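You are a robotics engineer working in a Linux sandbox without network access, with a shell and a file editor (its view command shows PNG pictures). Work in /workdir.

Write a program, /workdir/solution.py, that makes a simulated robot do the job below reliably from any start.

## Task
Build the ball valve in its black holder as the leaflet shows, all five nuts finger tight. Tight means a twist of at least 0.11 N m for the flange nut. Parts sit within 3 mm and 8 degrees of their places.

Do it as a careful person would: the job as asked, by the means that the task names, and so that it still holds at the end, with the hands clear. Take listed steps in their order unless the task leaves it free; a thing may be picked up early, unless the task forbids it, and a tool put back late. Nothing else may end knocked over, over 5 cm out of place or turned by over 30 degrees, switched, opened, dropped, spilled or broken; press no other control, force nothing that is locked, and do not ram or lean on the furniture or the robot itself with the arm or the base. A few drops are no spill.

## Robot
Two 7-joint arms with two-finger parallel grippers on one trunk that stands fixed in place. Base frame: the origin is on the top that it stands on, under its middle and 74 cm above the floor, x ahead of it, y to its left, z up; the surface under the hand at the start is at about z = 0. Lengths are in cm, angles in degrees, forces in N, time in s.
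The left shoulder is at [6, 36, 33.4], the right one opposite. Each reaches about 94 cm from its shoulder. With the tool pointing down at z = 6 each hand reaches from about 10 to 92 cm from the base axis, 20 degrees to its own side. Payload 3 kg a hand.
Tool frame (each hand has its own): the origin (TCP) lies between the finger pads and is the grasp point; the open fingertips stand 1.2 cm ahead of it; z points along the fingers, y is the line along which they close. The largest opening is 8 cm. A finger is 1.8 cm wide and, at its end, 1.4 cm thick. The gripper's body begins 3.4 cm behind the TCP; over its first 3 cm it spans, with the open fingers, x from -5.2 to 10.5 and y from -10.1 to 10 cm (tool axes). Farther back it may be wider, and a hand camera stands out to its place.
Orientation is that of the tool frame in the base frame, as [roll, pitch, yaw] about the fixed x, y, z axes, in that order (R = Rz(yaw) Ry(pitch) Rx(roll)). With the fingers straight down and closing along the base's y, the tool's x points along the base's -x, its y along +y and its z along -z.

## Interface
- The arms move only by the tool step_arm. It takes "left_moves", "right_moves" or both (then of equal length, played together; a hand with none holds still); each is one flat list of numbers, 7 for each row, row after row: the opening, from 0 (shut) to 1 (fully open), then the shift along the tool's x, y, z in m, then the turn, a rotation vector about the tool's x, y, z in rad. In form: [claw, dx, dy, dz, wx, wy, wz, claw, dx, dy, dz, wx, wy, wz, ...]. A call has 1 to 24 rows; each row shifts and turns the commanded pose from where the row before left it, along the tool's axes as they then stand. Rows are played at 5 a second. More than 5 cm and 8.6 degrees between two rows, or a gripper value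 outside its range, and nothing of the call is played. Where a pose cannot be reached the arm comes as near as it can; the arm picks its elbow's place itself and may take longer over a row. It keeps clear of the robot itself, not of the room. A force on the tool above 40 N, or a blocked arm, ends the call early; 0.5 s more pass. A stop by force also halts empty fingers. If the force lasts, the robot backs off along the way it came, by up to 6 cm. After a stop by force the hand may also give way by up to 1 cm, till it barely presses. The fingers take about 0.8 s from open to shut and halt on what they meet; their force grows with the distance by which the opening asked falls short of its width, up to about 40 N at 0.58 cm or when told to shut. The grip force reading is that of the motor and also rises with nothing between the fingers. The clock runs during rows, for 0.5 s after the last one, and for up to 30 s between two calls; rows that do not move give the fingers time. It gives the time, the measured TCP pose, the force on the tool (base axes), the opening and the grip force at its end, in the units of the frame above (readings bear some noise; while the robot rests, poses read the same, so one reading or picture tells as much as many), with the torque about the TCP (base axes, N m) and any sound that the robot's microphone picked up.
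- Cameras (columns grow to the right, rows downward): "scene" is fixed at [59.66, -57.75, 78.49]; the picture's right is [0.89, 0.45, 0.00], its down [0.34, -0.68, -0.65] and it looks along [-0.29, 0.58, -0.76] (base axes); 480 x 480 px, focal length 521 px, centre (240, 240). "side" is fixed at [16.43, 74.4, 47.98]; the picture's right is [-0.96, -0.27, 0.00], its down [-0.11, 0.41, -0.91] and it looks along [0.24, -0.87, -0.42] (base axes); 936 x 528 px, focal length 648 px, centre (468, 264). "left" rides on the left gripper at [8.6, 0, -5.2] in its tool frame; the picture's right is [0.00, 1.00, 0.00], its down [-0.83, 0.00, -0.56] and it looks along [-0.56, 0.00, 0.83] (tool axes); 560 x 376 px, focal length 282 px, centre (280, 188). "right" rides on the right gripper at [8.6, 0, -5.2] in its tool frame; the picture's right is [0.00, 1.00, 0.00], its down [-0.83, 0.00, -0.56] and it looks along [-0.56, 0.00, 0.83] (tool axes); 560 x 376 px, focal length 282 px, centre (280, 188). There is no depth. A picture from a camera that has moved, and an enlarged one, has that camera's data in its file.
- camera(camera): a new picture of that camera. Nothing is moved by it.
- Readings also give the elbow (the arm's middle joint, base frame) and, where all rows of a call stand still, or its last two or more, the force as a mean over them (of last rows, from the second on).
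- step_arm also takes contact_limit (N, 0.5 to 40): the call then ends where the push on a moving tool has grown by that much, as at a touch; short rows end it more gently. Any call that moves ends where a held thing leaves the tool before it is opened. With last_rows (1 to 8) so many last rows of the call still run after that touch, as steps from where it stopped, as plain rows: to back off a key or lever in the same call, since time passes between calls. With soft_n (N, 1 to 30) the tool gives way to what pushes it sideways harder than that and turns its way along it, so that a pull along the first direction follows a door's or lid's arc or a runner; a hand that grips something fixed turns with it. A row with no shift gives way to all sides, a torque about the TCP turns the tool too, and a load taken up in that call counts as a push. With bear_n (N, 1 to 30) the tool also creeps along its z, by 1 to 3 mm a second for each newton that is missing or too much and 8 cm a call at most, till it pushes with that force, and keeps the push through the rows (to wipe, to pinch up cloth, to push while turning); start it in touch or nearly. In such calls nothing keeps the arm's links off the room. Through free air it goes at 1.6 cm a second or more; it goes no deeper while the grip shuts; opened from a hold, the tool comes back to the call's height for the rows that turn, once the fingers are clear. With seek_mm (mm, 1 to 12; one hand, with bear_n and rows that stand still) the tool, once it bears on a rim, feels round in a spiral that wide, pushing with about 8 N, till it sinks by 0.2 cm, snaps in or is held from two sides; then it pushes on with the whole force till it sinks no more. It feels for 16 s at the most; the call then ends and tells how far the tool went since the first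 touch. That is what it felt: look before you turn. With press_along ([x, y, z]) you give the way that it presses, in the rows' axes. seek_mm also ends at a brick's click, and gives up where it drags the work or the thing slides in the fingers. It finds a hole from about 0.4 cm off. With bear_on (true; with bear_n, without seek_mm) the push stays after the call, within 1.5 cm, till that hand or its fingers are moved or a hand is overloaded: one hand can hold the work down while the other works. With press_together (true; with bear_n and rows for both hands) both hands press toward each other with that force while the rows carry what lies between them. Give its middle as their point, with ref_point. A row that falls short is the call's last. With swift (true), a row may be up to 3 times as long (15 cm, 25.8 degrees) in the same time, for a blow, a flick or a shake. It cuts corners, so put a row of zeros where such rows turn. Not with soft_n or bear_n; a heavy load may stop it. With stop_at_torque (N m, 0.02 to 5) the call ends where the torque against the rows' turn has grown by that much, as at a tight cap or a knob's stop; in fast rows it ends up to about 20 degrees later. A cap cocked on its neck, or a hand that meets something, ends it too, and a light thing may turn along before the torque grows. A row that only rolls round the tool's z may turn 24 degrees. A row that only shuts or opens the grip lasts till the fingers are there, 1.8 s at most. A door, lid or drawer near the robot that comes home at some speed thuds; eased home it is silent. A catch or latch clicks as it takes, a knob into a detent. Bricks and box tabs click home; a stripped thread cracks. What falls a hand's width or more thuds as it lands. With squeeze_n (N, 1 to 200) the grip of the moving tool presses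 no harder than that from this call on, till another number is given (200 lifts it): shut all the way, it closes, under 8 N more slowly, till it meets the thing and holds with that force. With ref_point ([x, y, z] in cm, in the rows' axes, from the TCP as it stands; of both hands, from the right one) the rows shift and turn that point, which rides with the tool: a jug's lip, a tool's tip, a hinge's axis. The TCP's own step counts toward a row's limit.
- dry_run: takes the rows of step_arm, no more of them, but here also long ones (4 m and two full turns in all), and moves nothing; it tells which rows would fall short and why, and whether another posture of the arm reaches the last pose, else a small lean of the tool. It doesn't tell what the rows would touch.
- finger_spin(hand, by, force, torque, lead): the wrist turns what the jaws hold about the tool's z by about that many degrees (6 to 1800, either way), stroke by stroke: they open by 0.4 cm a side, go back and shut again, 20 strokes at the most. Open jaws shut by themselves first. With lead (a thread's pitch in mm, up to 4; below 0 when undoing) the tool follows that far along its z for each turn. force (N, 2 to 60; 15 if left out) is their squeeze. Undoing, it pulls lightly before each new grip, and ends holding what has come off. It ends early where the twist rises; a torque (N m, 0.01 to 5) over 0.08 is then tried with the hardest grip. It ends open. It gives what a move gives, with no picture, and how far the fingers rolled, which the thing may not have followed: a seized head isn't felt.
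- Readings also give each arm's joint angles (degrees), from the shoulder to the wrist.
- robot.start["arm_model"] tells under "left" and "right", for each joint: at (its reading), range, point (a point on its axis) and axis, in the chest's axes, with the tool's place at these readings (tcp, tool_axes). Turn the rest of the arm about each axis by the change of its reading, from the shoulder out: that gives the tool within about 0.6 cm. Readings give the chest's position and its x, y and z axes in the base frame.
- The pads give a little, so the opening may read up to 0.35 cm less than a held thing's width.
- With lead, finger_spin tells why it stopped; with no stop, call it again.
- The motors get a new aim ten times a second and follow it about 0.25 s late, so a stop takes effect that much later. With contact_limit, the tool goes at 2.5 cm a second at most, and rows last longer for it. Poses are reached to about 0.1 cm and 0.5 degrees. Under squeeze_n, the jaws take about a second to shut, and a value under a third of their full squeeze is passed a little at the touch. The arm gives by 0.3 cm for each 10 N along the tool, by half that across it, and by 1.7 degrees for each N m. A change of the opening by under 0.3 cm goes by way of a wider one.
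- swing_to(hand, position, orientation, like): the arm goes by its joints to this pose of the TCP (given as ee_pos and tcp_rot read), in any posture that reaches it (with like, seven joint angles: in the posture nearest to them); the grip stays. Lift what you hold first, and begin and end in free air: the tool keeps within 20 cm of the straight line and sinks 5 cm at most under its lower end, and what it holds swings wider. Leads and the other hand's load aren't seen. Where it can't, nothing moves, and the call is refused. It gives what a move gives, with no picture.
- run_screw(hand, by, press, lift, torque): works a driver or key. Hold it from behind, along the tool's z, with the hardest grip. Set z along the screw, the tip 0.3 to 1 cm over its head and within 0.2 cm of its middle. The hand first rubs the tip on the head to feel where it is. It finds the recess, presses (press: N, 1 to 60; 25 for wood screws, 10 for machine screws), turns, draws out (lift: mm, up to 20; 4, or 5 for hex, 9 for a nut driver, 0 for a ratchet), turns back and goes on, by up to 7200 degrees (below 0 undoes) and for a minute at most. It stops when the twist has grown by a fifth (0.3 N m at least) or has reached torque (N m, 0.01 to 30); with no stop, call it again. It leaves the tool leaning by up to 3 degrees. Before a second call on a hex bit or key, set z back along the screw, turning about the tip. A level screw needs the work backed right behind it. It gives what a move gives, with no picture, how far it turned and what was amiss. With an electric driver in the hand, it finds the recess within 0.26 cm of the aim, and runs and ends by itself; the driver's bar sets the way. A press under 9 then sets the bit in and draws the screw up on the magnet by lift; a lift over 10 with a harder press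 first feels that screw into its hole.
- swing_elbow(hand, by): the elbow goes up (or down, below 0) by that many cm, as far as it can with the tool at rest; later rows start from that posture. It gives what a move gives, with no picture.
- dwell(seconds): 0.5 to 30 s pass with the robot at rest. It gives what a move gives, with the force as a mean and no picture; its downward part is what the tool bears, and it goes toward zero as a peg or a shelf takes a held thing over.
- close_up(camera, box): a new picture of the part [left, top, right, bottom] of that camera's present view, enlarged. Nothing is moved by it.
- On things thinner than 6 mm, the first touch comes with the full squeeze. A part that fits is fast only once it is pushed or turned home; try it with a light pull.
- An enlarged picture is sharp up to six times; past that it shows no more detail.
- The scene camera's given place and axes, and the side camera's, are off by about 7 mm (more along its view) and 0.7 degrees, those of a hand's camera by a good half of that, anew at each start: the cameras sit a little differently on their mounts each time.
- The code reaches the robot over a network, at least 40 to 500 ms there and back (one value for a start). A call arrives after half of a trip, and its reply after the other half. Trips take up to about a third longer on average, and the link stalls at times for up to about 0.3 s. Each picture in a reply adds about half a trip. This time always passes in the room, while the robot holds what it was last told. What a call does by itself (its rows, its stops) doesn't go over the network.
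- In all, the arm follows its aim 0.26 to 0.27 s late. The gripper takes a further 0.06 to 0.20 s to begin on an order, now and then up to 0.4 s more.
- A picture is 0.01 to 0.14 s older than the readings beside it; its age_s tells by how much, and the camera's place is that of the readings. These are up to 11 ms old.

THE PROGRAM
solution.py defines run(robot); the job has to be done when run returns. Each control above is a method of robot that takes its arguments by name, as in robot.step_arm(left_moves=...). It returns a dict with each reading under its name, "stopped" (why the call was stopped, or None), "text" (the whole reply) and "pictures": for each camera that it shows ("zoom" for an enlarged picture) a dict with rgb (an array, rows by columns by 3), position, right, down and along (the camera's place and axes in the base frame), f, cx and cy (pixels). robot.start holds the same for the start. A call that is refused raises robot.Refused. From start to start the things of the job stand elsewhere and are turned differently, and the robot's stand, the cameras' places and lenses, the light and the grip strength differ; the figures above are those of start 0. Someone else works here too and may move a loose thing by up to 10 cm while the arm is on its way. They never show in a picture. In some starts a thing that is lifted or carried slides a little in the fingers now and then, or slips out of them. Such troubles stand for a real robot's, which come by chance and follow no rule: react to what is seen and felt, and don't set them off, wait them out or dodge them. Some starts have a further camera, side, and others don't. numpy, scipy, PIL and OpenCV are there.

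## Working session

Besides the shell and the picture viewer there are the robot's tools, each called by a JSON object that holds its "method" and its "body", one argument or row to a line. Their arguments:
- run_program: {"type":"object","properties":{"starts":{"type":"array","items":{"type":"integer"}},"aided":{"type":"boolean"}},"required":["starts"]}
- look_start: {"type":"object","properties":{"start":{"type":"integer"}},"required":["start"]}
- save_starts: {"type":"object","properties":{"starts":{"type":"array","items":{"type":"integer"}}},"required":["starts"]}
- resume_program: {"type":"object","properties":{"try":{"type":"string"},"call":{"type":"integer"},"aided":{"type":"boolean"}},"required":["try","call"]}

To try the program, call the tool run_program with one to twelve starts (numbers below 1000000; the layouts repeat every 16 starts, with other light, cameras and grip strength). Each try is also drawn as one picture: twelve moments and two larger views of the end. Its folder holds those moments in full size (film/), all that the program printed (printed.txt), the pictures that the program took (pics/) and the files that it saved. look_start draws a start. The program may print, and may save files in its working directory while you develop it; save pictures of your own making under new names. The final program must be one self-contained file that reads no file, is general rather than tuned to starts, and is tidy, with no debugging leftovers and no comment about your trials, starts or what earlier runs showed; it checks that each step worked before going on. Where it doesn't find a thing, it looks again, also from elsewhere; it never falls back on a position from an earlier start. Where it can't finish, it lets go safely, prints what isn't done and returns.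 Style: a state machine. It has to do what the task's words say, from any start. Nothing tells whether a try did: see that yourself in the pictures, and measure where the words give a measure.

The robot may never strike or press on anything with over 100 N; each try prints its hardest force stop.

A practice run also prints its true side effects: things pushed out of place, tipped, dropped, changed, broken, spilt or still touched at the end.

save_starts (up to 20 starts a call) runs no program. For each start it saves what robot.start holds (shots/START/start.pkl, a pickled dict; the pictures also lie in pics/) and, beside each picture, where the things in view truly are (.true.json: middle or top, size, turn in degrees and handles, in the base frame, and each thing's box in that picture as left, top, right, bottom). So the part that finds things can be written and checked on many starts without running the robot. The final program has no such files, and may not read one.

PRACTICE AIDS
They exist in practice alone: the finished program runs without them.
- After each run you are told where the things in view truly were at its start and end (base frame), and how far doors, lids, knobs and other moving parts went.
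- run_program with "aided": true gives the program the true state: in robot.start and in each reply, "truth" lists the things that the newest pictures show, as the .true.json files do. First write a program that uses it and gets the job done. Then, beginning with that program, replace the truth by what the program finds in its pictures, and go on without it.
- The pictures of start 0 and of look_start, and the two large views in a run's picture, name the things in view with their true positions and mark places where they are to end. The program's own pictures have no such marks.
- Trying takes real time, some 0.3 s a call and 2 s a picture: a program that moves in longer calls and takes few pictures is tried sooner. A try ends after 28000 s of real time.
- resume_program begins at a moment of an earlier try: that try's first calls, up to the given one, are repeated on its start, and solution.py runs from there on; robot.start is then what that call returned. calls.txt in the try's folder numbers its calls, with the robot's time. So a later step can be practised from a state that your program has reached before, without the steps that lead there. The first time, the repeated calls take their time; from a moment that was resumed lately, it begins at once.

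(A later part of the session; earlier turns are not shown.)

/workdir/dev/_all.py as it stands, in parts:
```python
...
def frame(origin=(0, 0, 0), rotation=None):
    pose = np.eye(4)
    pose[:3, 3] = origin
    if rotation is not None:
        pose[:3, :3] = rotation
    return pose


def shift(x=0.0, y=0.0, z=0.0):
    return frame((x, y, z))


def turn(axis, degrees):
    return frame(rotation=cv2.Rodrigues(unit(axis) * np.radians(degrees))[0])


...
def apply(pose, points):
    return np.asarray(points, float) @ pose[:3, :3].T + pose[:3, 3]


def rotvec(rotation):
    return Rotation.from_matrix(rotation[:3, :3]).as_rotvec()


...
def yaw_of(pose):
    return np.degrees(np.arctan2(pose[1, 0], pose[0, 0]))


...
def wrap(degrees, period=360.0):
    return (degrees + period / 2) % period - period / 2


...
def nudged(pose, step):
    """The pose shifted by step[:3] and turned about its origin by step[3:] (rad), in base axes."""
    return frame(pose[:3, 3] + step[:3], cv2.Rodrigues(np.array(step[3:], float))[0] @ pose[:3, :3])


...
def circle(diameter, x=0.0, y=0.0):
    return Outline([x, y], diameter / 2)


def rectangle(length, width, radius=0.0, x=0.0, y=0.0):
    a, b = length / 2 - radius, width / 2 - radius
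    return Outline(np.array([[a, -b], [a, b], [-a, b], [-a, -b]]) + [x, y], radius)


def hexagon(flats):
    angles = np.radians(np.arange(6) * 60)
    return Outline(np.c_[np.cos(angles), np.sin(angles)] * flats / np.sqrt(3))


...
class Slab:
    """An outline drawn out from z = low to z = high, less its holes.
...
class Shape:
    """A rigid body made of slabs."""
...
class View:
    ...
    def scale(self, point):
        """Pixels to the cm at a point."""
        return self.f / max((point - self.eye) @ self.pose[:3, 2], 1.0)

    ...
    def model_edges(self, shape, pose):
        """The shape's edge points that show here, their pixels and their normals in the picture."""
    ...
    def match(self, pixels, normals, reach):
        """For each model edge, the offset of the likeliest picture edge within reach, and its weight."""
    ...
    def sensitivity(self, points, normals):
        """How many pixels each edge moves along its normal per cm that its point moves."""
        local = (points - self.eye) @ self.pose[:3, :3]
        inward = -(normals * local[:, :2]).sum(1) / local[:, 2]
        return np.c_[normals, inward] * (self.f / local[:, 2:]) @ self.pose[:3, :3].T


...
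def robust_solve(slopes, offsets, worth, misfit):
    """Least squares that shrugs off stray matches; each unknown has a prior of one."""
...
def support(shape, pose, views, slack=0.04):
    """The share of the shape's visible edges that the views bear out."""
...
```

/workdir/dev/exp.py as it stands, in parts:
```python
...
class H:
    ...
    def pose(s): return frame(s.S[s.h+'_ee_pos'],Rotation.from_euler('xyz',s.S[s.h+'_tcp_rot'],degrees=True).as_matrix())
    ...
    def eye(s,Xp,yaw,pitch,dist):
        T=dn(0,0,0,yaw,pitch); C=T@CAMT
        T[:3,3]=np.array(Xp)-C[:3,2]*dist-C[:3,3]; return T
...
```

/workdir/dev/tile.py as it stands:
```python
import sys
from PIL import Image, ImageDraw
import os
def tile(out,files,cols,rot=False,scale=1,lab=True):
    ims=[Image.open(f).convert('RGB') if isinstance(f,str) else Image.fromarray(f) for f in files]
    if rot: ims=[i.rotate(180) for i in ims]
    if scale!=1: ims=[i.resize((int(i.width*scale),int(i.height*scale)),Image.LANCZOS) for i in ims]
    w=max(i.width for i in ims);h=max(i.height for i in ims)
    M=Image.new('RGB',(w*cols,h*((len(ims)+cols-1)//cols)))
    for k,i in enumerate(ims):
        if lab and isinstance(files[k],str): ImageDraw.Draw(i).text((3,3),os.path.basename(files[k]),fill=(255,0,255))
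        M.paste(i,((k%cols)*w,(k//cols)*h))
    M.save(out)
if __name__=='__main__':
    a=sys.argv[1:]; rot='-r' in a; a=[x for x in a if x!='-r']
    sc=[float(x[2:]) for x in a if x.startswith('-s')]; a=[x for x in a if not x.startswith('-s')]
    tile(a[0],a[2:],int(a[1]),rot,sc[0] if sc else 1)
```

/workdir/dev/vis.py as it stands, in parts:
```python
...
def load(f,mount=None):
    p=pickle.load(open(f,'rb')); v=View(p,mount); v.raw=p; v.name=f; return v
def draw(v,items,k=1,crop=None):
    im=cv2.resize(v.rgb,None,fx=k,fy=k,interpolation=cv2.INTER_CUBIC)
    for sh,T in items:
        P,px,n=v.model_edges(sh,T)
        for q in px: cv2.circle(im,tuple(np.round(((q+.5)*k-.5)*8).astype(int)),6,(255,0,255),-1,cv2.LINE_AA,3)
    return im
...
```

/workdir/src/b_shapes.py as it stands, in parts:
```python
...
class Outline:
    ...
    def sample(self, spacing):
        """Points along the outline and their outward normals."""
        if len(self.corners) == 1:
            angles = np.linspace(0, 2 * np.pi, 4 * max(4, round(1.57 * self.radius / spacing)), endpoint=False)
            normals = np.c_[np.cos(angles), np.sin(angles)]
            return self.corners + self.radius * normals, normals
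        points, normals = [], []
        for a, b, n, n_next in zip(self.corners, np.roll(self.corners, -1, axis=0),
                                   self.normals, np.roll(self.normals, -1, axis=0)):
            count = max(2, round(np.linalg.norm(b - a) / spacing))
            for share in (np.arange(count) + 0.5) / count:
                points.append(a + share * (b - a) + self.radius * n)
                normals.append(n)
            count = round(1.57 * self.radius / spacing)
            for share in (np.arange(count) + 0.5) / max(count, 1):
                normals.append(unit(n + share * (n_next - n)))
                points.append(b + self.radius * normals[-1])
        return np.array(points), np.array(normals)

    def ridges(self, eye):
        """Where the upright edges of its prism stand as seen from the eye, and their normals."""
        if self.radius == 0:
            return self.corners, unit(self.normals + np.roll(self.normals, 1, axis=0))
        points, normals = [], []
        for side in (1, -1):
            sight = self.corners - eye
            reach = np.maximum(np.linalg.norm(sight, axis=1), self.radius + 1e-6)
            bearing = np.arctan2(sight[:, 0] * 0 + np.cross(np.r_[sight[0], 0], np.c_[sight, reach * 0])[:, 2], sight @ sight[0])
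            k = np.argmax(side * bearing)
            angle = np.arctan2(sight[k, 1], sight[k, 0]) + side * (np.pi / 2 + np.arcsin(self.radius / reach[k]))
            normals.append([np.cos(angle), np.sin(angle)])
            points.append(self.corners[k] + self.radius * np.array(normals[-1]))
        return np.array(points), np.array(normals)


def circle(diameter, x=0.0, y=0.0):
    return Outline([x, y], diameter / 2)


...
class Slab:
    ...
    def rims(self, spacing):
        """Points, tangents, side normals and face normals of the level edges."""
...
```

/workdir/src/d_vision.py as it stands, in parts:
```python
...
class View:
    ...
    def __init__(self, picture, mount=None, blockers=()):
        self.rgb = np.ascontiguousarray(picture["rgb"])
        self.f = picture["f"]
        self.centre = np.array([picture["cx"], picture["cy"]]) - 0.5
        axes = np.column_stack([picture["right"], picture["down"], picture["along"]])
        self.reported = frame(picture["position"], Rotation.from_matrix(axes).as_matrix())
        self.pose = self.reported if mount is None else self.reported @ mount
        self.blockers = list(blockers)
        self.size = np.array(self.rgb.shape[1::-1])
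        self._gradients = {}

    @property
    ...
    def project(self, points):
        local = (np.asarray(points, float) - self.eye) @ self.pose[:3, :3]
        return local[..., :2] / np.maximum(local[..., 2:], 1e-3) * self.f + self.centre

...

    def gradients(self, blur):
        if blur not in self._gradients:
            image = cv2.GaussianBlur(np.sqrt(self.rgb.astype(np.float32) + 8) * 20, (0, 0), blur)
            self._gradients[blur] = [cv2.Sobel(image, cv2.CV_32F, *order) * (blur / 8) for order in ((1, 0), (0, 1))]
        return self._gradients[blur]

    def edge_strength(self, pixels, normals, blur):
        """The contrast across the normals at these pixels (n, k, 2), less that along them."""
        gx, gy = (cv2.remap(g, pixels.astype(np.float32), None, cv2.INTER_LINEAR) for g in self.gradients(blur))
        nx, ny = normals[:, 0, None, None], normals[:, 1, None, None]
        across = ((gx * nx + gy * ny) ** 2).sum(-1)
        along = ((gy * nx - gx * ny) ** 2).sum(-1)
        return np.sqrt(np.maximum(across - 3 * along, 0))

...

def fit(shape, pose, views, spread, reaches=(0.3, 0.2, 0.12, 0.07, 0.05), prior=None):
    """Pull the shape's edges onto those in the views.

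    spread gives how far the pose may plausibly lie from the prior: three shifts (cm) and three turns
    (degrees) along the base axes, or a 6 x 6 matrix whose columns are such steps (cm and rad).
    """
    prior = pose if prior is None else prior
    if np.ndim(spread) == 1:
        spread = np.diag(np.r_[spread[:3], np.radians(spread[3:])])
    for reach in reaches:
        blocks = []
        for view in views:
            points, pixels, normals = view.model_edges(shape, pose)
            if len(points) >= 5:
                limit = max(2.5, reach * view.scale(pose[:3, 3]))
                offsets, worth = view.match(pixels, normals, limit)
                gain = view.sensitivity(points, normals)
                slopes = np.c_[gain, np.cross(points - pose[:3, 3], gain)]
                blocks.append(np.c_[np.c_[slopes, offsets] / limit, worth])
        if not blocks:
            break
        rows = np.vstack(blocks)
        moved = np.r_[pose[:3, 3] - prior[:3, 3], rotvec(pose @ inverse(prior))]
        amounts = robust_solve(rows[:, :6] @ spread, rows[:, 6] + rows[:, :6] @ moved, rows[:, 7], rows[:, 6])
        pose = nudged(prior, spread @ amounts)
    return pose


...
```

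View /workdir/v/a.png

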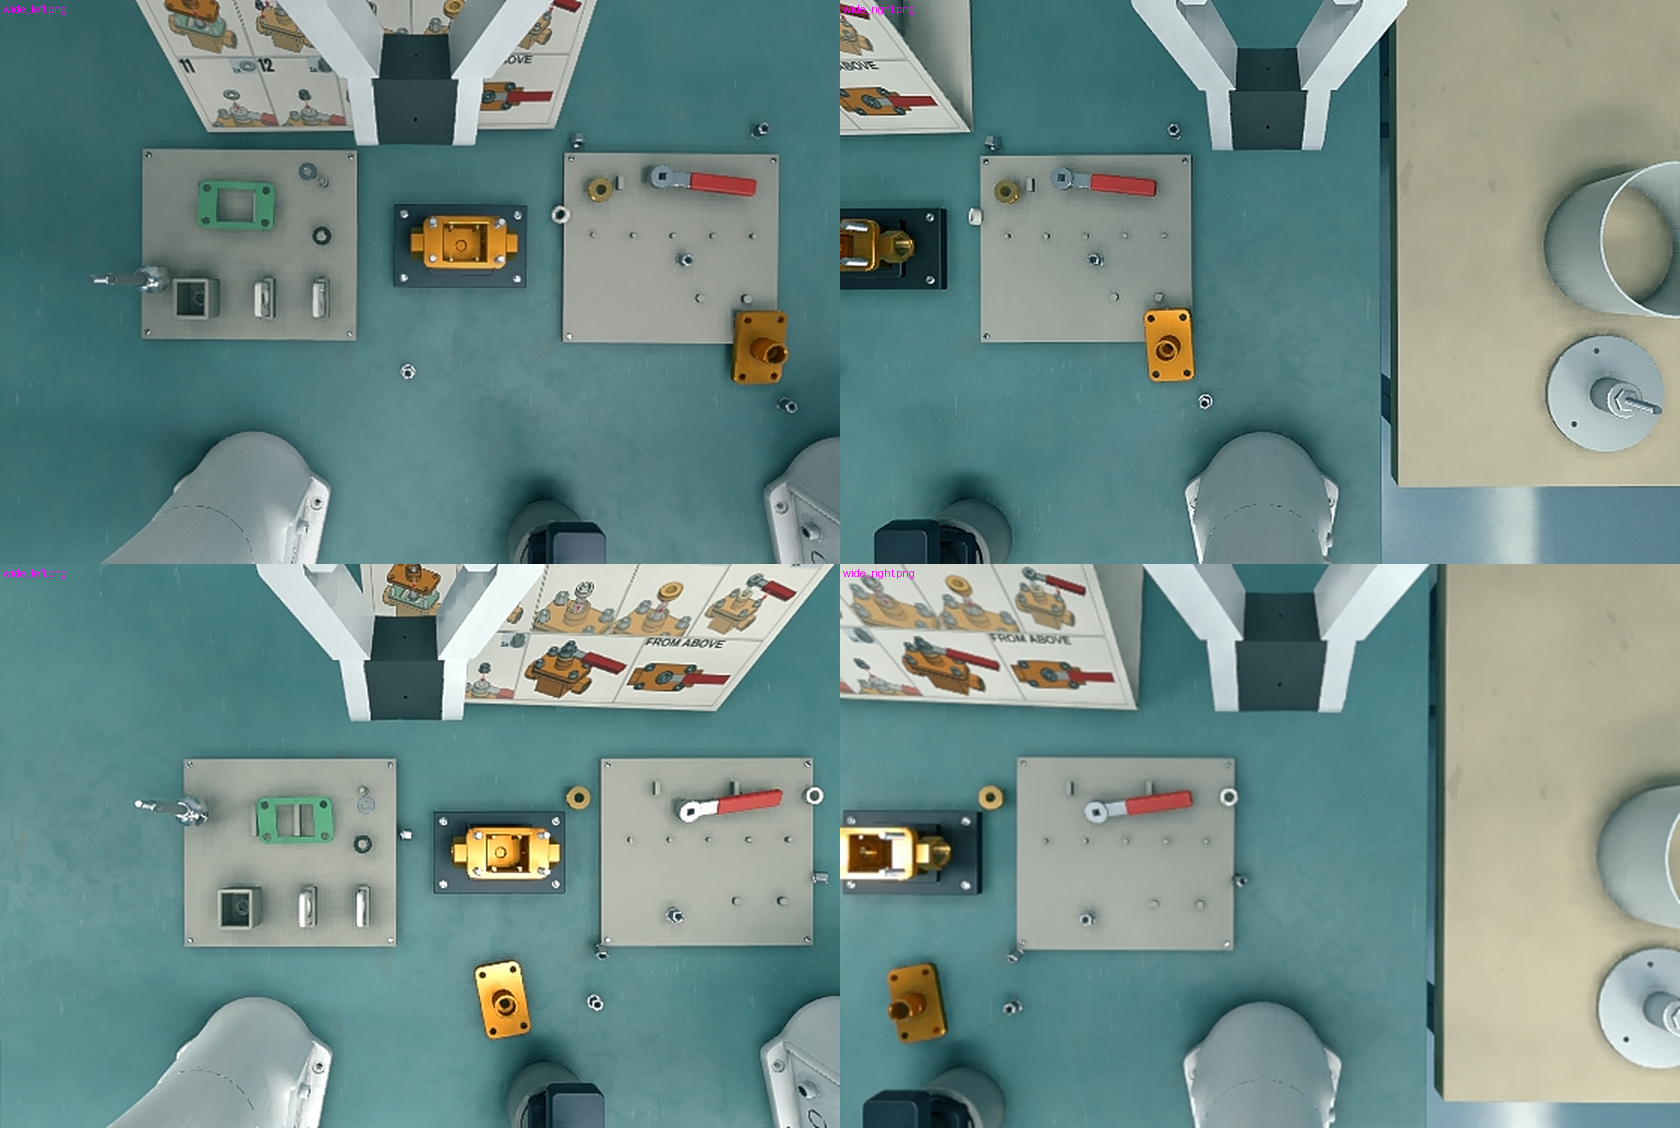

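```bash
cd /workdir; python3 dev/tile.py v/a.png 2 -r -s1.2 runs/012_start2/wide_left.png runs/012_start2/wide_right.png runs/012_start11/wide_left.png runs/012_start11/wide_right.png; python3 dev/tile.py v/b.png 5 -r -s0.6 runs/012_start1/part_*.png
```

```text
(no output)
```

View /workdir/v/a.png

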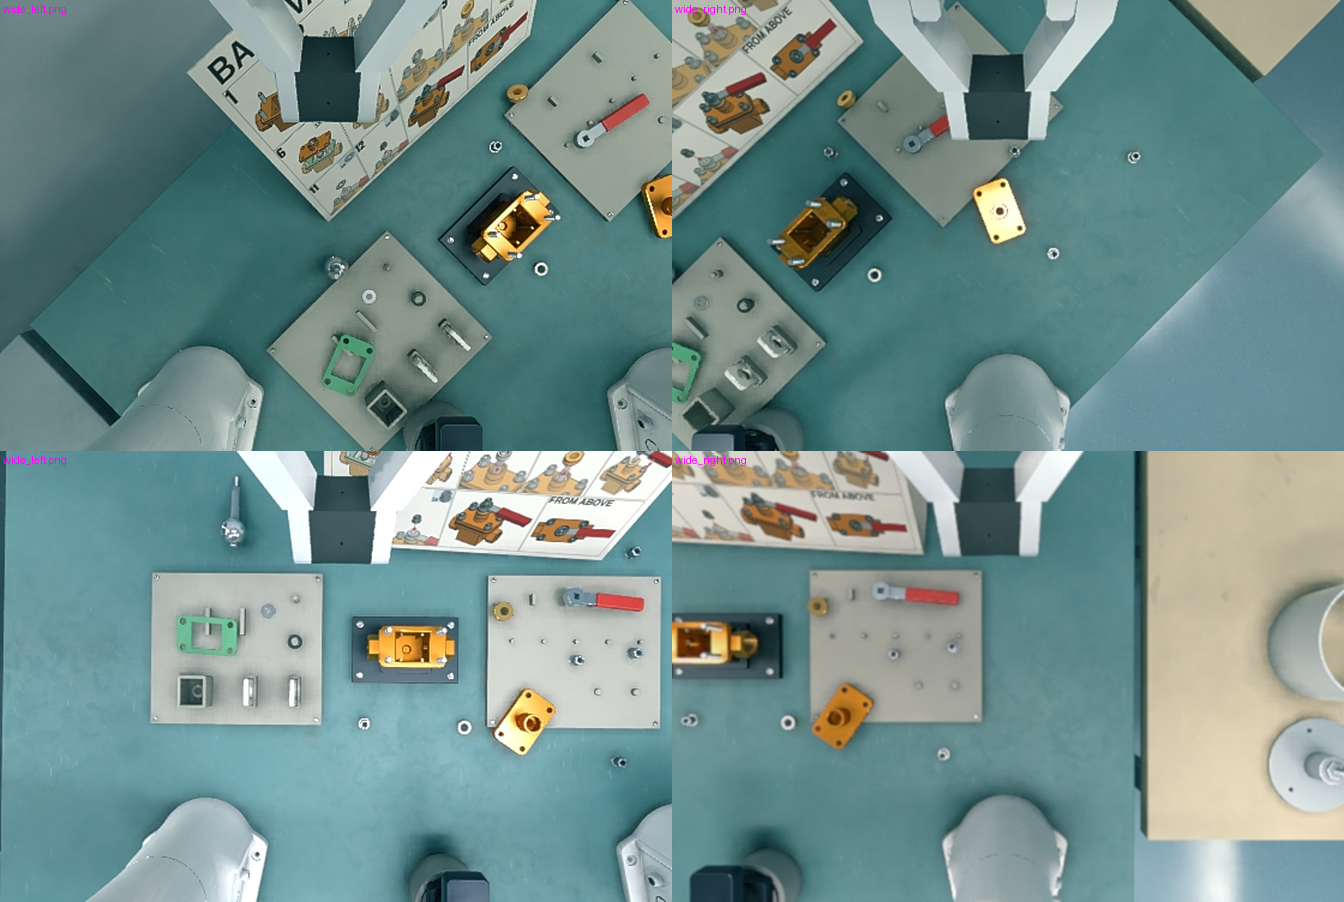

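View /workdir/v/b.png

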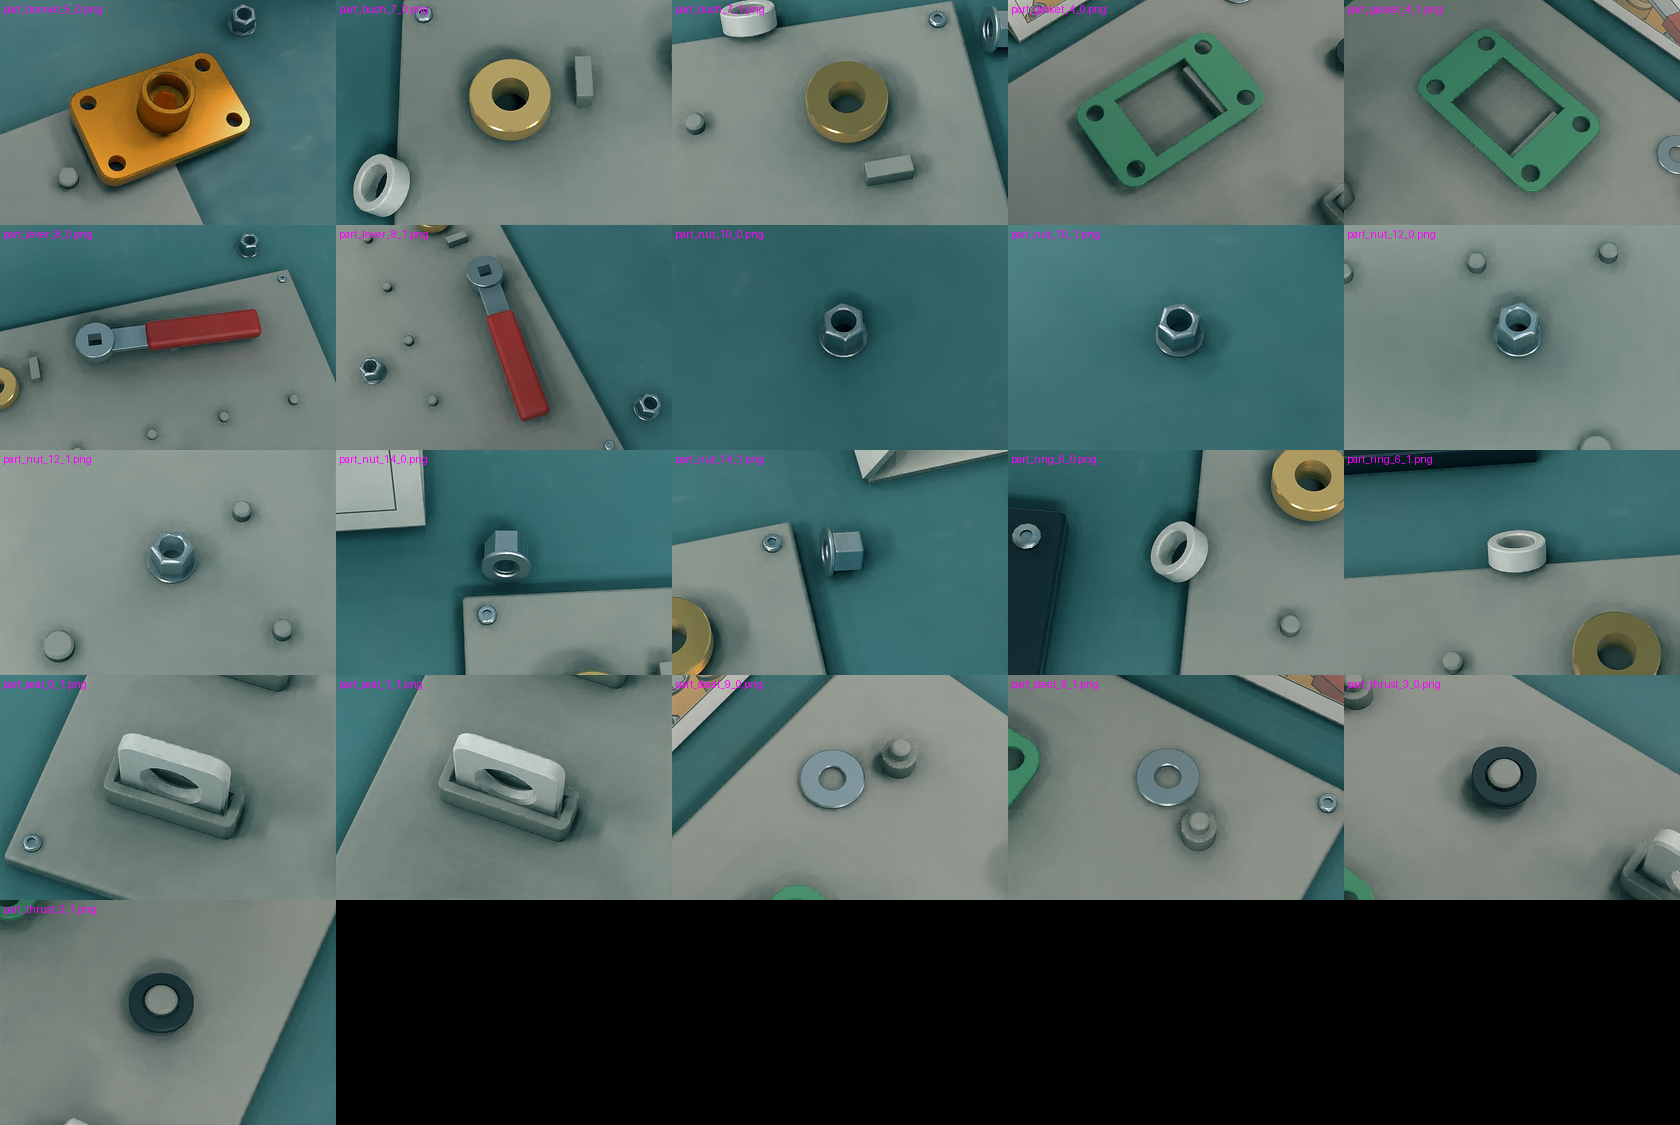

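```bash
cd /workdir; cat > dev/truths.py <<'E'
import json,glob,numpy as np
def truth(s):
    out={}
    for f in glob.glob(f'/workdir/shots/{s}/pics/*.true.json'):
        d=json.load(open(f))
        for t in (d if isinstance(d,list) else d.get('things',d)):
            out[(t['name'],tuple(t['centre']))]=t
    return list(out.values())
if __name__=='__main__':
  for s in range(16):
    T=truth(s); h=[t for t in T if 'housing' in t['name']][0]; c=np.array(h['centre'][:2]); a=np.radians(h['yaw']); R=np.array([[np.cos(a),np.sin(a)],[-np.sin(a),np.cos(a)]])
    print(s,'H',c,h['yaw'],end=' | ')
    for t in sorted(T,key=lambda t:t['name']):
        if 'housing' in t['name'] or 'seat' in t['name'] or 'thrust' in t['name']: continue
        p=R@(np.array(t['centre'][:2])-c)
        if abs(p[0])>75 or abs(p[1])>60: continue
        print(t['name'].split()[-1][:4],'%.0f,%.0f'%tuple(p),'z%.1f'%t['centre'][2],('t%d'%t['tilt'] if t.get('tilt') else ''),end='; ')
    print()
E
python3 dev/truths.py; python3 -c "
import sys; sys.path.insert(0,'dev')
from truths import *
for t in truth(0): print(t)" | head -5
```

```text
{'name': 'valve seat', 'centre': [29.5, 17.5, 2.7], 'size': [0.6, 3.8, 3.8], 'yaw': -90.0, 'tilt': 0, 'foot_top_z': [0.8, 4.6]}
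{'name': 'valve seat', 'centre': [29.5, 24.0, 2.7], 'size': [0.6, 3.8, 3.8], 'yaw': -90.0, 'tilt': 0, 'foot_top_z': [0.8, 4.6]}
{'name': 'valve ball', 'centre': [22.2, 5.1, 5.8], 'size': [3.0, 3.6, 11.6], 'yaw': 38.0, 'tilt': 0, 'foot_top_z': [0.0, 11.6]}
{'name': 'thrust washer', 'centre': [37.0, 17.5, 1.8], 'size': [2.2, 2.2, 0.3], 'yaw': -90.0, 'tilt': 0, 'foot_top_z': [1.6, 1.9]}
{'name': 'bonnet gasket', 'centre': [41.9, 25.3, 1.5], 'size': [9.0, 5.6, 0.2], 'yaw': -91.0, 'tilt': 11, 'foot_top_z': [0.8, 2.1], 'box': [229, 0, 310, 29]}Traceback (most recent call last):
  File "/workdir/dev/truths.py", line 11, in <module>
    T=truth(s); h=[t for t in T if 'housing' in t['name']][0]; c=np.array(h['centre'][:2]); a=np.radians(h['yaw']); R=np.array([[np.cos(a),np.sin(a)],[-np.sin(a),np.cos(a)]])
                  ~~~~~~~~~~~~~~~~~~~~~~~~~~~~~~~~~~~~~~~~^^^
IndexError: list index out of range
```

```bash
cd /workdir; ls shots/0 shots/0/pics; python3 -c "
import sys; sys.path.insert(0,'dev')
from truths import *
for s in range(16): print(s,sorted(set(t['name'] for t in truth(s))))" | cut -c1-420 | head -4
```

```text
shots/0:
pics
start.pkl

shots/0/pics:
000_left.json
000_left.png
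000_left.true.json
000_right.json
000_right.png
000_right.true.json
000_scene.json
000_scene.png
000_scene.true.json
000_side.json
000_side.png
000_side.true.json
0 ['bonnet gasket', 'flange nut', 'gland bush', 'leaflet', 'packing ring', 'steel washer', 'thrust washer', 'valve ball', 'valve bonnet', 'valve lever', 'valve seat']
1 ['bonnet gasket', 'flange nut', 'gland bush', 'leaflet', 'packing ring', 'steel washer', 'thrust washer', 'valve ball', 'valve bonnet', 'valve lever', 'valve seat']
2 ['bonnet gasket', 'flange nut', 'gland bush', 'leaflet', 'packing ring', 'steel washer', 'thrust washer', 'valve ball', 'valve bonnet', 'valve lever', 'valve seat']
3 ['bonnet gasket', 'flange nut', 'gland bush', 'leaflet', 'packing ring', 'steel washer', 'valve ball', 'valve bonnet', 'valve lever', 'valve seat']
```

```bash
cd /workdir; python3 - <<'E'
import json,pickle
d=json.load(open('shots/0/pics/000_scene.true.json'))
print(type(d), d.keys() if isinstance(d,dict) else len(d))
for k in d: 
    print(k if not isinstance(k,dict) else k['name'], end=', ')
print()
for t in pickle.load(open('runs/012_start1/truth.pkl','rb')):
    if t['name'] not in ('flange nut','valve seat'): print({k:v for k,v in t.items() if k!='box'})
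E
```

```text
<class 'dict'> dict_keys(['time_s', 'things'])
time_s, things, 
{'name': 'valve ball', 'centre': [31.7, 46.7, 6.6], 'size': [3.0, 3.6, 11.6], 'yaw': -8.0, 'tilt': 0, 'foot_top_z': [0.8, 12.4]}
{'name': 'thrust washer', 'centre': [37.0, 27.5, 1.8], 'size': [2.2, 2.2, 0.3], 'yaw': -90.0, 'tilt': 0, 'foot_top_z': [1.6, 1.9]}
{'name': 'bonnet gasket', 'centre': [40.5, 37.6, 1.8], 'size': [9.0, 5.6, 0.2], 'yaw': -92.0, 'tilt': 0, 'foot_top_z': [1.7, 2.0]}
{'name': 'valve bonnet', 'centre': [24.0, -24.9, 2.3], 'size': [9.0, 5.6, 3.1], 'yaw': -178.0, 'tilt': 9, 'foot_top_z': [0.0, 4.6]}
{'name': 'packing ring', 'centre': [39.9, -1.1, 1.0], 'size': [2.0, 2.0, 0.8], 'yaw': -6.0, 'tilt': 40, 'foot_top_z': [-0.1, 2.0]}
{'name': 'gland bush', 'centre': [42.7, -5.4, 1.4], 'size': [2.8, 2.8, 1.3], 'yaw': -178.0, 'tilt': 0, 'foot_top_z': [0.8, 2.1]}
{'name': 'valve lever', 'centre': [43.7, -17.3, 2.1], 'size': [12.5, 2.6, 1.0], 'yaw': -96.0, 'tilt': 0, 'foot_top_z': [1.6, 2.6]}
{'name': 'steel washer', 'centre': [44.8, 29.4, 0.9], 'size': [2.2, 2.2, 0.2], 'yaw': -88.0, 'tilt': 0, 'foot_top_z': [0.8, 1.0]}
{'name': 'ball valve housing', 'centre': [36.0, 11.0, 5.0], 'size': [11.8, 5.6, 7.5], 'yaw': -90.0, 'tilt': 0, 'foot_top_z': [1.2, 8.7]}
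```

```bash
cd /workdir; cat > dev/truths.py <<'E'
import json,glob,numpy as np
def truth(s):
    out={}
    for f in glob.glob(f'/workdir/shots/{s%16}/pics/*.true.json'):
        for t in json.load(open(f))['things']: out[(t['name'],tuple(t['centre']))]=t
    return list(out.values())
def housing(s):
    T=truth(s); S=[t for t in T if 'seat' in t['name']]; yaw=S[0]['yaw']; a=np.radians(yaw); R=np.array([[np.cos(a),np.sin(a)],[-np.sin(a),np.cos(a)]])
    p=max((R@np.array(t['centre'][:2]) for t in S),key=lambda p:p[0])
    return R.T@(p+[16.5,6.5]),yaw,R,len(S)
if __name__=='__main__':
  for s in range(16):
    T=truth(s); c,yaw,R,n=housing(s)
    print(s,'H',c.round(1),yaw,n,end=' | ')
    for t in sorted(T,key=lambda t:t['name']):
        if 'housing' in t['name'] or 'seat' in t['name'] or 'thrust' in t['name']: continue
        p=R@(np.array(t['centre'][:2])-c)
        if abs(p[0])>75 or abs(p[1])>60: continue
        print(t['name'].split()[-1][:4],'%.0f,%.0f'%tuple(p),('z%.1f'%t['centre'][2] if 'leaf' not in t['name'] else 'yaw%d'%(t['yaw']-yaw))+('t%d'%t['tilt'] if t.get('tilt') else ''),end='; ')
    print()
E
python3 dev/truths.py
```

```text
0 H [36.  1.] -90.0 2 | gask -24,6 z1.5t11; nut 2,-18 z0.6; nut 10,-1 z0.6; nut 23,26 z0.6; nut 7,8 z0.6; nut 36,3 z1.4; bush 24,-19 z0.6; leaf -5,26 yaw-6; ring -1,9 z0.4; wash -16,8 z1.7; ball -4,-14 z5.8; bonn 22,-27 z1.6; leve 21,0 z1.6t3; 
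1 H [36. 11.] -90.0 2 | gask -27,5 z1.8; nut -6,-15 z0.6; nut 36,14 z0.6; nut 27,-2 z1.4; nut 40,-19 z0.6; nut 14,13 z0.8t101; bush 16,7 z1.4; leaf -10,24 yaw1; ring 12,4 z1.0t40; wash -18,9 z0.9; ball -36,-4 z6.6; bonn 36,-12 z2.3t9; leve 28,8 z2.1; 
2 H [31.9 -9.2] -45.0 2 | gask -31,1 z1.5t7; nut 8,9 z0.6; nut 33,-7 z1.4; nut 28,-11 z1.4; nut 41,-25 z0.6; nut 22,-26 z0.6; bush 16,12 z1.1t33; leaf 3,28 yaw-2; ring 0,-9 z0.4; wash -22,6 z0.9; ball -22,13 z5.8; bonn 20,-16 z2.0t5; leve 23,-1 z1.3; 
3 H [31.  6.] -90.0 2 | gask -28,3 z1.7t10; nut -2,-23 z0.6; nut 43,15 z0.6; nut 31,-13 z0.8t101; nut 26,19 z0.6; nut 47,-2 z0.6; bush 15,4 z1.4; leaf 1,27 yaw1; ring 28,-1 z1.2; wash -18,8 z0.9; ball -7,-14 z5.8; bonn 40,-10 z2.2t7; leve 25,5 z1.7t23; 
4 H [36.  6.] -90.0 2 | gask -27,4 z1.8; nut 3,-13 z0.6; nut 11,-14 z0.6; nut 26,-7 z1.4; nut 15,10 z1.4; nut 24,-24 z0.6; bush 43,-14 z0.6; leaf -6,28 yaw3; ring 1,13 z0.4; wash -16,8 z1.7; ball -36,5 z6.6; bonn 37,7 z2.4; leve 23,4 z1.3; 
5 H [36. 11.] -90.0 2 | gask -26,5 z1.8; nut 11,0 z0.8t101; nut 24,17 z0.6; nut 18,-8 z1.4; nut 3,-10 z0.6; nut 25,13 z0.8t101; bush 31,-14 z0.6; leaf -1,23 yaw-1; ring 8,9 z0.4; wash -18,7 z0.9; ball -35,-7 z6.6; bonn -9,-14 z2.0t5; leve 30,-3 z1.3; 
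6 H [31.  6.] -90.0 2 | gask -25,4 z1.5t11; nut -11,2 z0.8t101; nut 12,-18 z0.6; nut 39,-3 z1.0t41; nut 12,-12 z1.0t36; nut 21,-8 z1.4; bush 10,7 z0.6; leaf 6,28 yaw-2; ring 38,7 z1.2; wash -16,6 z0.9; ball -36,5 z6.6; bonn 1,-18 z1.6; leve 27,6 z1.7t24; 
7 H [31.  6.] -90.0 2 | gask -30,7 z1.5t11; nut 26,-10 z1.4; nut 4,11 z0.6; nut -1,-9 z0.6; nut 31,19 z0.6; nut 5,-9 z0.6; bush 42,10 z0.6; leaf 3,27 yaw-5; ring 32,15 z0.4; wash -21,1 z0.9; ball -17,-20 z5.8; bonn -4,-20 z1.6; leve 24,9 z1.9t35; 
8 H [36.  1.] -90.0 2 | gask -26,4 z1.8; nut -10,8 z0.6; nut 38,-3 z1.4; nut 2,-19 z0.6; nut 26,-7 z1.4; nut 17,-2 z1.4; bush 23,4 z1.4; leaf -11,24 yaw-6; ring 17,18 z0.4; wash -18,6 z0.9; ball -13,-21 z5.8; bonn 19,-28 z1.6; leve 27,-2 z1.3; 
9 H [36.  6.] -90.0 2 | gask -26,1 z1.6t11; nut -0,9 z0.6; nut 46,-9 z0.6; nut 23,-16 z0.6; nut 8,12 z0.6; nut 4,9 z0.6; bush 25,17 z0.6; leaf -1,26 yaw2; ring 47,7 z0.4; wash -17,6 z0.9; ball -36,3 z6.6; bonn 11,-11 z2.1t8; leve 28,7 z2.1; 
10 H [31. -4.] -90.0 2 | gask -30,4 z1.5t11; nut -6,12 z0.6; nut 13,-16 z0.6; nut 43,-2 z0.6; nut 29,19 z0.6; nut 7,-12 z0.6; bush 34,13 z0.6; leaf 5,29 yaw0; ring 8,-16 z0.4; wash -20,8 z0.9; ball -25,-26 z5.8; bonn -2,-19 z1.6; leve 29,-1 z1.3; 
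11 H [36.  6.] -90.0 2 | gask -30,2 z1.5t11; nut 34,15 z0.6; nut 26,-1 z1.4; nut -6,-11 z0.6; nut 34,-0 z1.4; nut 33,-17 z0.6; bush 14,6 z1.4; leaf 9,25 yaw-3; ring 9,-12 z0.4; wash -21,6 z0.9; ball -26,21 z1.2t99; bonn 18,-11 z2.4; leve 29,7 z2.1t7; 
12 H [36.  6.] -90.0 2 | gask -27,5 z1.8; nut -8,-10 z0.6; nut -0,12 z0.6; nut 32,-2 z1.4; nut 31,-11 z1.4; nut 26,16 z0.6; bush 39,-6 z1.1t44; leaf 2,28 yaw-1; ring 14,10 z1.2; wash -19,5 z0.9; ball -35,4 z6.6; bonn 8,-12 z1.6; leve 24,1 z1.7t4; 
13 H [ 36. -19.] -90.0 2 | gask -29,3 z1.6t8; nut 39,-7 z1.0t42; nut -1,-20 z0.6; nut 48,5 z0.6; nut -7,12 z0.6; nut -7,-10 z0.6; bush 8,-13 z0.6; leaf 6,28 yaw-1; ring 37,-21 z0.4; wash -18,5 z0.9; ball -9,-18 z5.8; bonn 20,-4 z2.4; leve 28,4 z1.3; 
14 H [36. 11.] -90.0 2 | gask -26,2 z1.6t10; nut 1,11 z0.6; nut 21,21 z0.6; nut 47,12 z0.6; nut 13,-0 z1.4; nut 13,13 z0.8t101; bush 44,-3 z0.6; leaf -4,27 yaw0; ring 26,-9 z1.2; wash -19,6 z0.9; ball -35,-0 z6.6; bonn 3,-15 z1.6; leve 24,-3 z1.3; 
15 H [31.9 -9.2] -45.0 2 | gask -32,5 z1.5t8; nut 45,-10 z0.6; nut 31,-5 z1.4; nut 34,-20 z0.6; nut 18,-1 z1.4; nut 18,-21 z0.6; bush 11,1 z0.6; leaf 5,24 yaw0; ring 7,-12 z0.4; wash -20,6 z0.9; ball -17,-25 z5.8; bonn -7,-14 z1.6; leve 25,4 z1.3; 
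```

```bash
cd /workdir
cat > dev/kit1.py <<'E'
exec(open('/workdir/dev/vis.py').read())
from truths import housing
Q=[(1,1),(1,-1),(-1,1),(-1,-1)]
FIX=Shape([Slab(rectangle(15.8,9.8),0,1.3,edges='t'),*[Slab(circle(.97,a*6.8,b*3.8),1.25,1.33,edges='t') for a,b in Q],
      Slab(rectangle(9,5.58,.93),5.53,6.23,(rectangle(4.85,4.32),),edges='th'),
      Slab(rectangle(5.8,5.2),1.2,5.73,edges=''),Slab(hexagon(3.2),-5.9,5.9,edges='',pose=shift(z=3.8)@turn(Y,90)),
      *[Slab(circle(.8,a*3.5,b*1.9),6.23,8.7,edges='s') for a,b in Q]],.25)
def calibrate(views, holder):
    mount=np.eye(4)
    spread=np.r_[1,1,.02,0,0,.05,[.5]*3,[.01]*3]
    for reach in (.9,.6,.4,.25,.15,.1,.07,.05,.05):
        blocks=[]
        for v in views:
            v.pose=v.reported@mount
            P,px,n=v.model_edges(FIX,holder); lim=max(2.5,reach*v.scale(holder[:3,3])); off,w=v.match(px,n,lim); g=v.sensitivity(P,n)
            blocks.append(np.c_[np.c_[g,np.cross(P-holder[:3,3],g),-g@v.pose[:3,:3],-np.cross(P-v.eye,g)@v.pose[:3,:3],off]/lim,w])
        r=np.vstack(blocks); st=spread*robust_solve(r[:,:12]*spread,r[:,12],r[:,13],r[:,12])
        holder=nudged(holder,st[:6]); mount=mount@nudged(np.eye(4),st[6:])
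    for v in views: v.pose=v.reported@mount
    return mount,holder
if __name__=='__main__':
  out={}
  for s in (1,2,6,11):
    c,yaw,R,n=housing(s)
    for h in ('left','right'):
        V=[load(f) for f in sorted(glob.glob(f'runs/012_start{s}/cal_{h}?.pkl'))]
        M,H=calibrate(V,shift(c[0]+.3,c[1]-.2)@turn(Z,yaw+1)); out[s,h]=(M,H)
        print(s,h,len(V),H[:3,3],round(yaw_of(H),2),M[:3,3],np.degrees(rotvec(M)),round(support(FIX,H,V),2))
  pickle.dump(out,open('dev/cal012.pkl','wb'))
E
python3 dev/kit1.py
```

```text
1 left 4 [36.035 10.932 -0.125] -89.56 [-0.208 -0.079  0.057] [ 0.349  0.108 -0.576] 0.77
1 right 4 [36.037 10.903  0.061] -89.33 [ 0.083 -0.259 -0.833] [-0.129  0.189 -0.315] 0.82
2 left 4 [31.838 -9.196 -0.042] -45.45 [-0.119  0.081 -0.209] [ 0.401 -0.241  0.405] 0.8
2 right 4 [31.889 -9.352 -0.071] -45.22 [-0.144 -0.254 -0.103] [-1.48  -0.143  0.471] 0.51
6 left 4 [31.079  5.946 -0.075] -90.56 [-0.054 -0.146 -0.449] [-0.22  -0.565  0.86 ] 0.74
6 right 4 [31.059  5.936 -0.015] -89.61 [0.335 0.16  0.642] [ 0.104  0.236 -0.616] 0.78
11 left 4 [35.969  5.897 -0.083] -90.53 [ 0.149 -0.177 -0.032] [0.157 0.137 0.132] 0.74
11 right 4 [35.95   6.017  0.039] -89.1 [0.084 0.132 0.272] [ 0.827 -0.817 -0.979] 0.43
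```

```bash
cd /workdir; python3 - <<'E'
import re
s=open('src/b_shapes.py').read()
old=s[s.index("        points, normals = [], []\n        for side in (1, -1):"):s.index("def circle(")]
new='''        sight = self.corners - eye
        bearing = np.arctan2(sight[:, 1], sight[:, 0])
        swept = wrap(bearing - bearing[0], 2 * np.pi)
        outer = np.array([np.argmax(swept), np.argmin(swept)])
        graze = np.arcsin(np.minimum(self.radius / np.linalg.norm(sight[outer], axis=1), 1))
        angles = bearing[outer] + np.array([1, -1]) * (np.pi / 2 + graze)
        normals = np.c_[np.cos(angles), np.sin(angles)]
        return self.corners[outer] + self.radius * normals, normals


'''
s=s.replace(old,new)
open('src/b_shapes.py','w').write(s)

s=open('src/d_vision.py').read()
s=s.replace("        self._gradients = {}\n","        self._gradients, self._responses = {}, {}\n")
old=s[s.index("    def gradients(self, blur):"):s.index("    def edge_strength(")]
new='''    def gradients(self, blur, zoom=1.0):
        if (blur, zoom) not in self._gradients:
            image = np.sqrt(self.rgb.astype(np.float32) + 8) * 20
            image = cv2.GaussianBlur(cv2.resize(image, None, fx=zoom, fy=zoom, interpolation=cv2.INTER_AREA), (0, 0), blur)
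            self._gradients[blur, zoom] = [cv2.Sobel(image, cv2.CV_32F, *order) * (blur / 8) for order in ((1, 0), (0, 1))]
        return self._gradients[blur, zoom]

    def responses(self, zoom):
        """For eight directions, how surely an edge runs across each pixel of the shrunken picture."""
        if zoom not in self._responses:
            gx, gy = self.gradients(0.9, zoom)
            xx, xy, yy = (gx * gx).sum(-1), (gx * gy).sum(-1), (gy * gy).sum(-1)
            maps = []
            for angle in np.arange(8) * np.pi / 8:
                c, s = float(np.cos(angle)), float(np.sin(angle))
                strength = np.sqrt(np.maximum(4 * (c * c * xx + 2 * c * s * xy + s * s * yy) - 3 * (xx + yy), 0))
                worth = strength / (strength + 6)
                maps.append(np.pad(worth - 0.5 * cv2.blur(worth, (9, 9)), 1))
            self._responses[zoom] = np.array(maps)
        return self._responses[zoom]

    def sweep(self, shape, pose, offsets, grain):
        """The summed edge response of the shape at each offset from the pose, and its number of points."""
        points, _, normals = self.model_edges(shape, pose)
        step = len(points) // 120 + 1
        zoom = min(1.0, round(1 / (grain * self.scale(pose[:3, 3])), 1) or 0.1)
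        maps = self.responses(zoom)
        direction = np.round(np.arctan2(normals[::step, 1], normals[::step, 0]) * 8 / np.pi).astype(int) % 8
        local = ((points[::step] - self.eye) @ self.pose[:3, :3]).astype(np.float32)
        moved = (offsets @ self.pose[:3, :3]).astype(np.float32)
        gain = np.float32(self.f * zoom) / np.maximum(local[:, 2, None] + moved[:, 2], 1)
        column, row = (np.clip((local[:, k, None] + moved[:, k]) * gain + float((self.centre[k] + 0.5) * zoom + 1),
                               0, maps.shape[2 - k] - 1).astype(np.int32) for k in (0, 1))
        index = (direction[:, None] * maps.shape[1] + row) * maps.shape[2] + column
        return maps.ravel()[index].sum(0) * step, len(points)

'''
s=s.replace(old,new)
s=s.replace('''def fit(shape,''','''def grid(radius, step, heights=(0.0,)):
    """Offsets that fill a level disc at each of the heights."""
    ticks = np.arange(-round(radius / step), round(radius / step) + 1) * step
    offsets = np.array(list(itertools.product(ticks, ticks, heights)))
    return offsets[np.hypot(offsets[:, 0], offsets[:, 1]) <= radius + step / 2]


def search(shape, poses, views, offsets, grain):
    """Each pose moved by the offset that best puts its edges on those in the views; the best comes first."""
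    found = []
    for pose in poses:
        sums, counts = zip(*(view.sweep(shape, pose, offsets, grain) for view in views))
        scores = (np.sum(sums, axis=0) - 0.1 * sum(counts)) / np.sqrt(sum(counts) + 20)
        found.append((float(scores.max()), frame(offsets[np.argmax(scores)]) @ pose))
    return sorted(found, key=lambda entry: -entry[0])


def fit(shape,''')
open('src/d_vision.py','w').write(s)
E
cat > dev/kit1.py <<'E'
exec(open('/workdir/dev/vis.py').read())
from truths import housing
Q=[(1,1),(1,-1),(-1,1),(-1,-1)]
FIX=Shape([Slab(rectangle(15.8,9.8),0,1.3,edges='t'),*[Slab(circle(.97,a*6.8,b*3.8),1.25,1.33,edges='t') for a,b in Q],
      Slab(rectangle(9,5.58,.93),5.53,6.23,(rectangle(4.85,4.32),),edges='th'),
      Slab(rectangle(5.8,5.2),1.2,5.73,edges=''),Slab(hexagon(3.2),-5.9,5.9,edges='',pose=shift(z=3.8)@turn(Y,90)),
      *[Slab(circle(.8,a*3.5,b*1.9),6.23,8.7,edges='s') for a,b in Q]],.25)
def calibrate(views, holder):
    seen=[search(FIX,[holder@turn(Z,a) for a in (-3,-1.5,0,1.5,3)],[v],grid(1.8,.15),.15)[0][1] for v in views]
    seen=[fit(FIX,T,[v],np.array([.3,.3,.5,1,1,1]),(.25,.15,.1)) for T,v in zip(seen,views)]
    marks=[v.project(apply(T,FIX.rims[0,::5])) for v,T in zip(views,seen)]
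    mount=np.eye(4)
    spread=np.r_[1,1,.01,0,0,.05,[.5]*3,[.01]*3]; total=np.zeros(12); start=holder
    for reach in (0,0,.15,.1,.07,.05,.05,.05):
        blocks=[]
        for v,mk in zip(views,marks):
            v.pose=v.reported@mount
            lim=max(2.5,(reach or .3)*v.scale(holder[:3,3]))
            if reach:
                P,px,n=v.model_edges(FIX,holder); off,w=v.match(px,n,lim)
            else:
                P=np.repeat(apply(holder,FIX.rims[0,::5]),2,0); n=np.tile(np.eye(2),(len(mk),1)); off=((np.repeat(mk,2,0)-v.project(P))*n).sum(1); w=np.ones(len(P))
            g=v.sensitivity(P,n)
            blocks.append(np.c_[np.c_[g,np.cross(P-holder[:3,3],g),-g@v.pose[:3,:3],-np.cross(P-v.eye,g)@v.pose[:3,:3],off]/lim,w])
        r=np.vstack(blocks); total=spread*robust_solve(r[:,:12]*spread,r[:,12]+r[:,:12]@total,r[:,13],r[:,12]*(reach>0))
        holder=nudged(start,total[:6]); mount=nudged(np.eye(4),total[6:])
    for v in views: v.pose=v.reported@mount
    return mount,holder
if __name__=='__main__':
  out={}
  for s in (1,2,6,11):
    c,yaw,R,n=housing(s)
    for h in ('left','right'):
        V=[load(f) for f in sorted(glob.glob(f'runs/012_start{s}/cal_{h}?.pkl'))]; t0=time.time()
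        M,H=calibrate(V,shift(c[0]+.3,c[1]-.2)@turn(Z,yaw+1)); out[s,h]=(M,H)
        print(s,h,len(V),H[:3,3],round(yaw_of(H),2),M[:3,3],np.degrees(rotvec(M)),round(support(FIX,H,V),2),round(time.time()-t0,1))
  pickle.dump(out,open('dev/cal012.pkl','wb'))
E
python3 dev/kit1.py
```

```text
1 left 4 [36.04  10.926 -0.016] -89.88 [-0.199 -0.15   0.052] [ 0.09   0.1   -0.351] 0.72 0.3
1 right 4 [36.036 10.903  0.012] -89.43 [ 0.114 -0.26  -0.781] [-0.09   0.125 -0.247] 0.81 0.3
2 left 4 [31.896 -9.221 -0.   ] -45.1 [-0.197  0.1   -0.269] [ 0.4   -0.1    0.086] 0.79 0.3
2 right 4 [31.885 -9.27  -0.003] -44.59 [-0.393  0.213 -0.11 ] [-0.919  0.404 -0.085] 0.75 0.3
6 left 4 [31.083  5.951 -0.013] -90.35 [-0.089 -0.098 -0.547] [-0.167 -0.501  0.552] 0.75 0.3
6 right 4 [31.06   5.936 -0.003] -89.66 [0.342 0.166 0.629] [ 0.106  0.223 -0.57 ] 0.78 0.3
11 left 4 [35.968  5.892 -0.016] -90.49 [ 0.295 -0.342 -0.086] [-0.274 -0.222  0.04 ] 0.71 0.3
11 right 4 [35.963  5.899 -0.004] -89.53 [-0.501 -0.387 -0.11 ] [ 0.304 -0.002 -0.217] 0.71 0.3
```

```bash
cd /workdir; cat > /tmp/t.py <<'E'
__name__='x'
exec(open('/workdir/dev/kit1.py').read())
C=pickle.load(open('dev/cal012.pkl','rb')); ims=[]
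for s in (11,6):
  for h in ('left','right'):
    M,H=C[s,h]
    for f in sorted(glob.glob(f'runs/012_start{s}/cal_{h}?.pkl')):
        v=load(f,M); T=fit(FIX,H,[v],np.array([.3,.3,.001,.01,.01,2]),(.15,.1,.07,.05,.05)); print(s,h,(T[:3,3]-H[:3,3]),round(yaw_of(T),2),round(support(FIX,T,[v]),2))
        if s==11: ims.append(draw(v,[(FIX,H)],1.3))
tile('v/a.png',[ims[i] for i in (0,1,4,6)],2,rot=True)
E
python3 /tmp/t.py
```

```text
11 left [ 0.013  0.002 -0.   ] -90.43 0.85
11 left [-0.045 -0.016  0.   ] -90.62 0.68
11 left [-0.007 -0.008 -0.   ] -90.48 0.69
11 left [-0.018  0.014 -0.   ] -90.51 0.69
11 right [ 0.003 -0.001  0.   ] -89.51 0.81
11 right [0.003 0.001 0.   ] -89.51 0.72
11 right [-0.002  0.002 -0.   ] -89.53 0.8
11 right [-0.064 -0.026  0.   ] -89.53 0.54
6 left [ 0.009 -0.006  0.   ] -90.28 0.87
6 left [-0.043 -0.009 -0.   ] -90.22 0.7
6 left [-0.003  0.001 -0.   ] -90.3 0.73
6 left [-0.011  0.009 -0.   ] -90.4 0.71
6 right [0.004 0.001 0.   ] -89.66 0.84
6 right [ 0.    -0.002 -0.   ] -89.67 0.8
6 right [ 0.001 -0.001 -0.   ] -89.64 0.82
6 right [-0.011  0.002 -0.   ] -89.67 0.6
```

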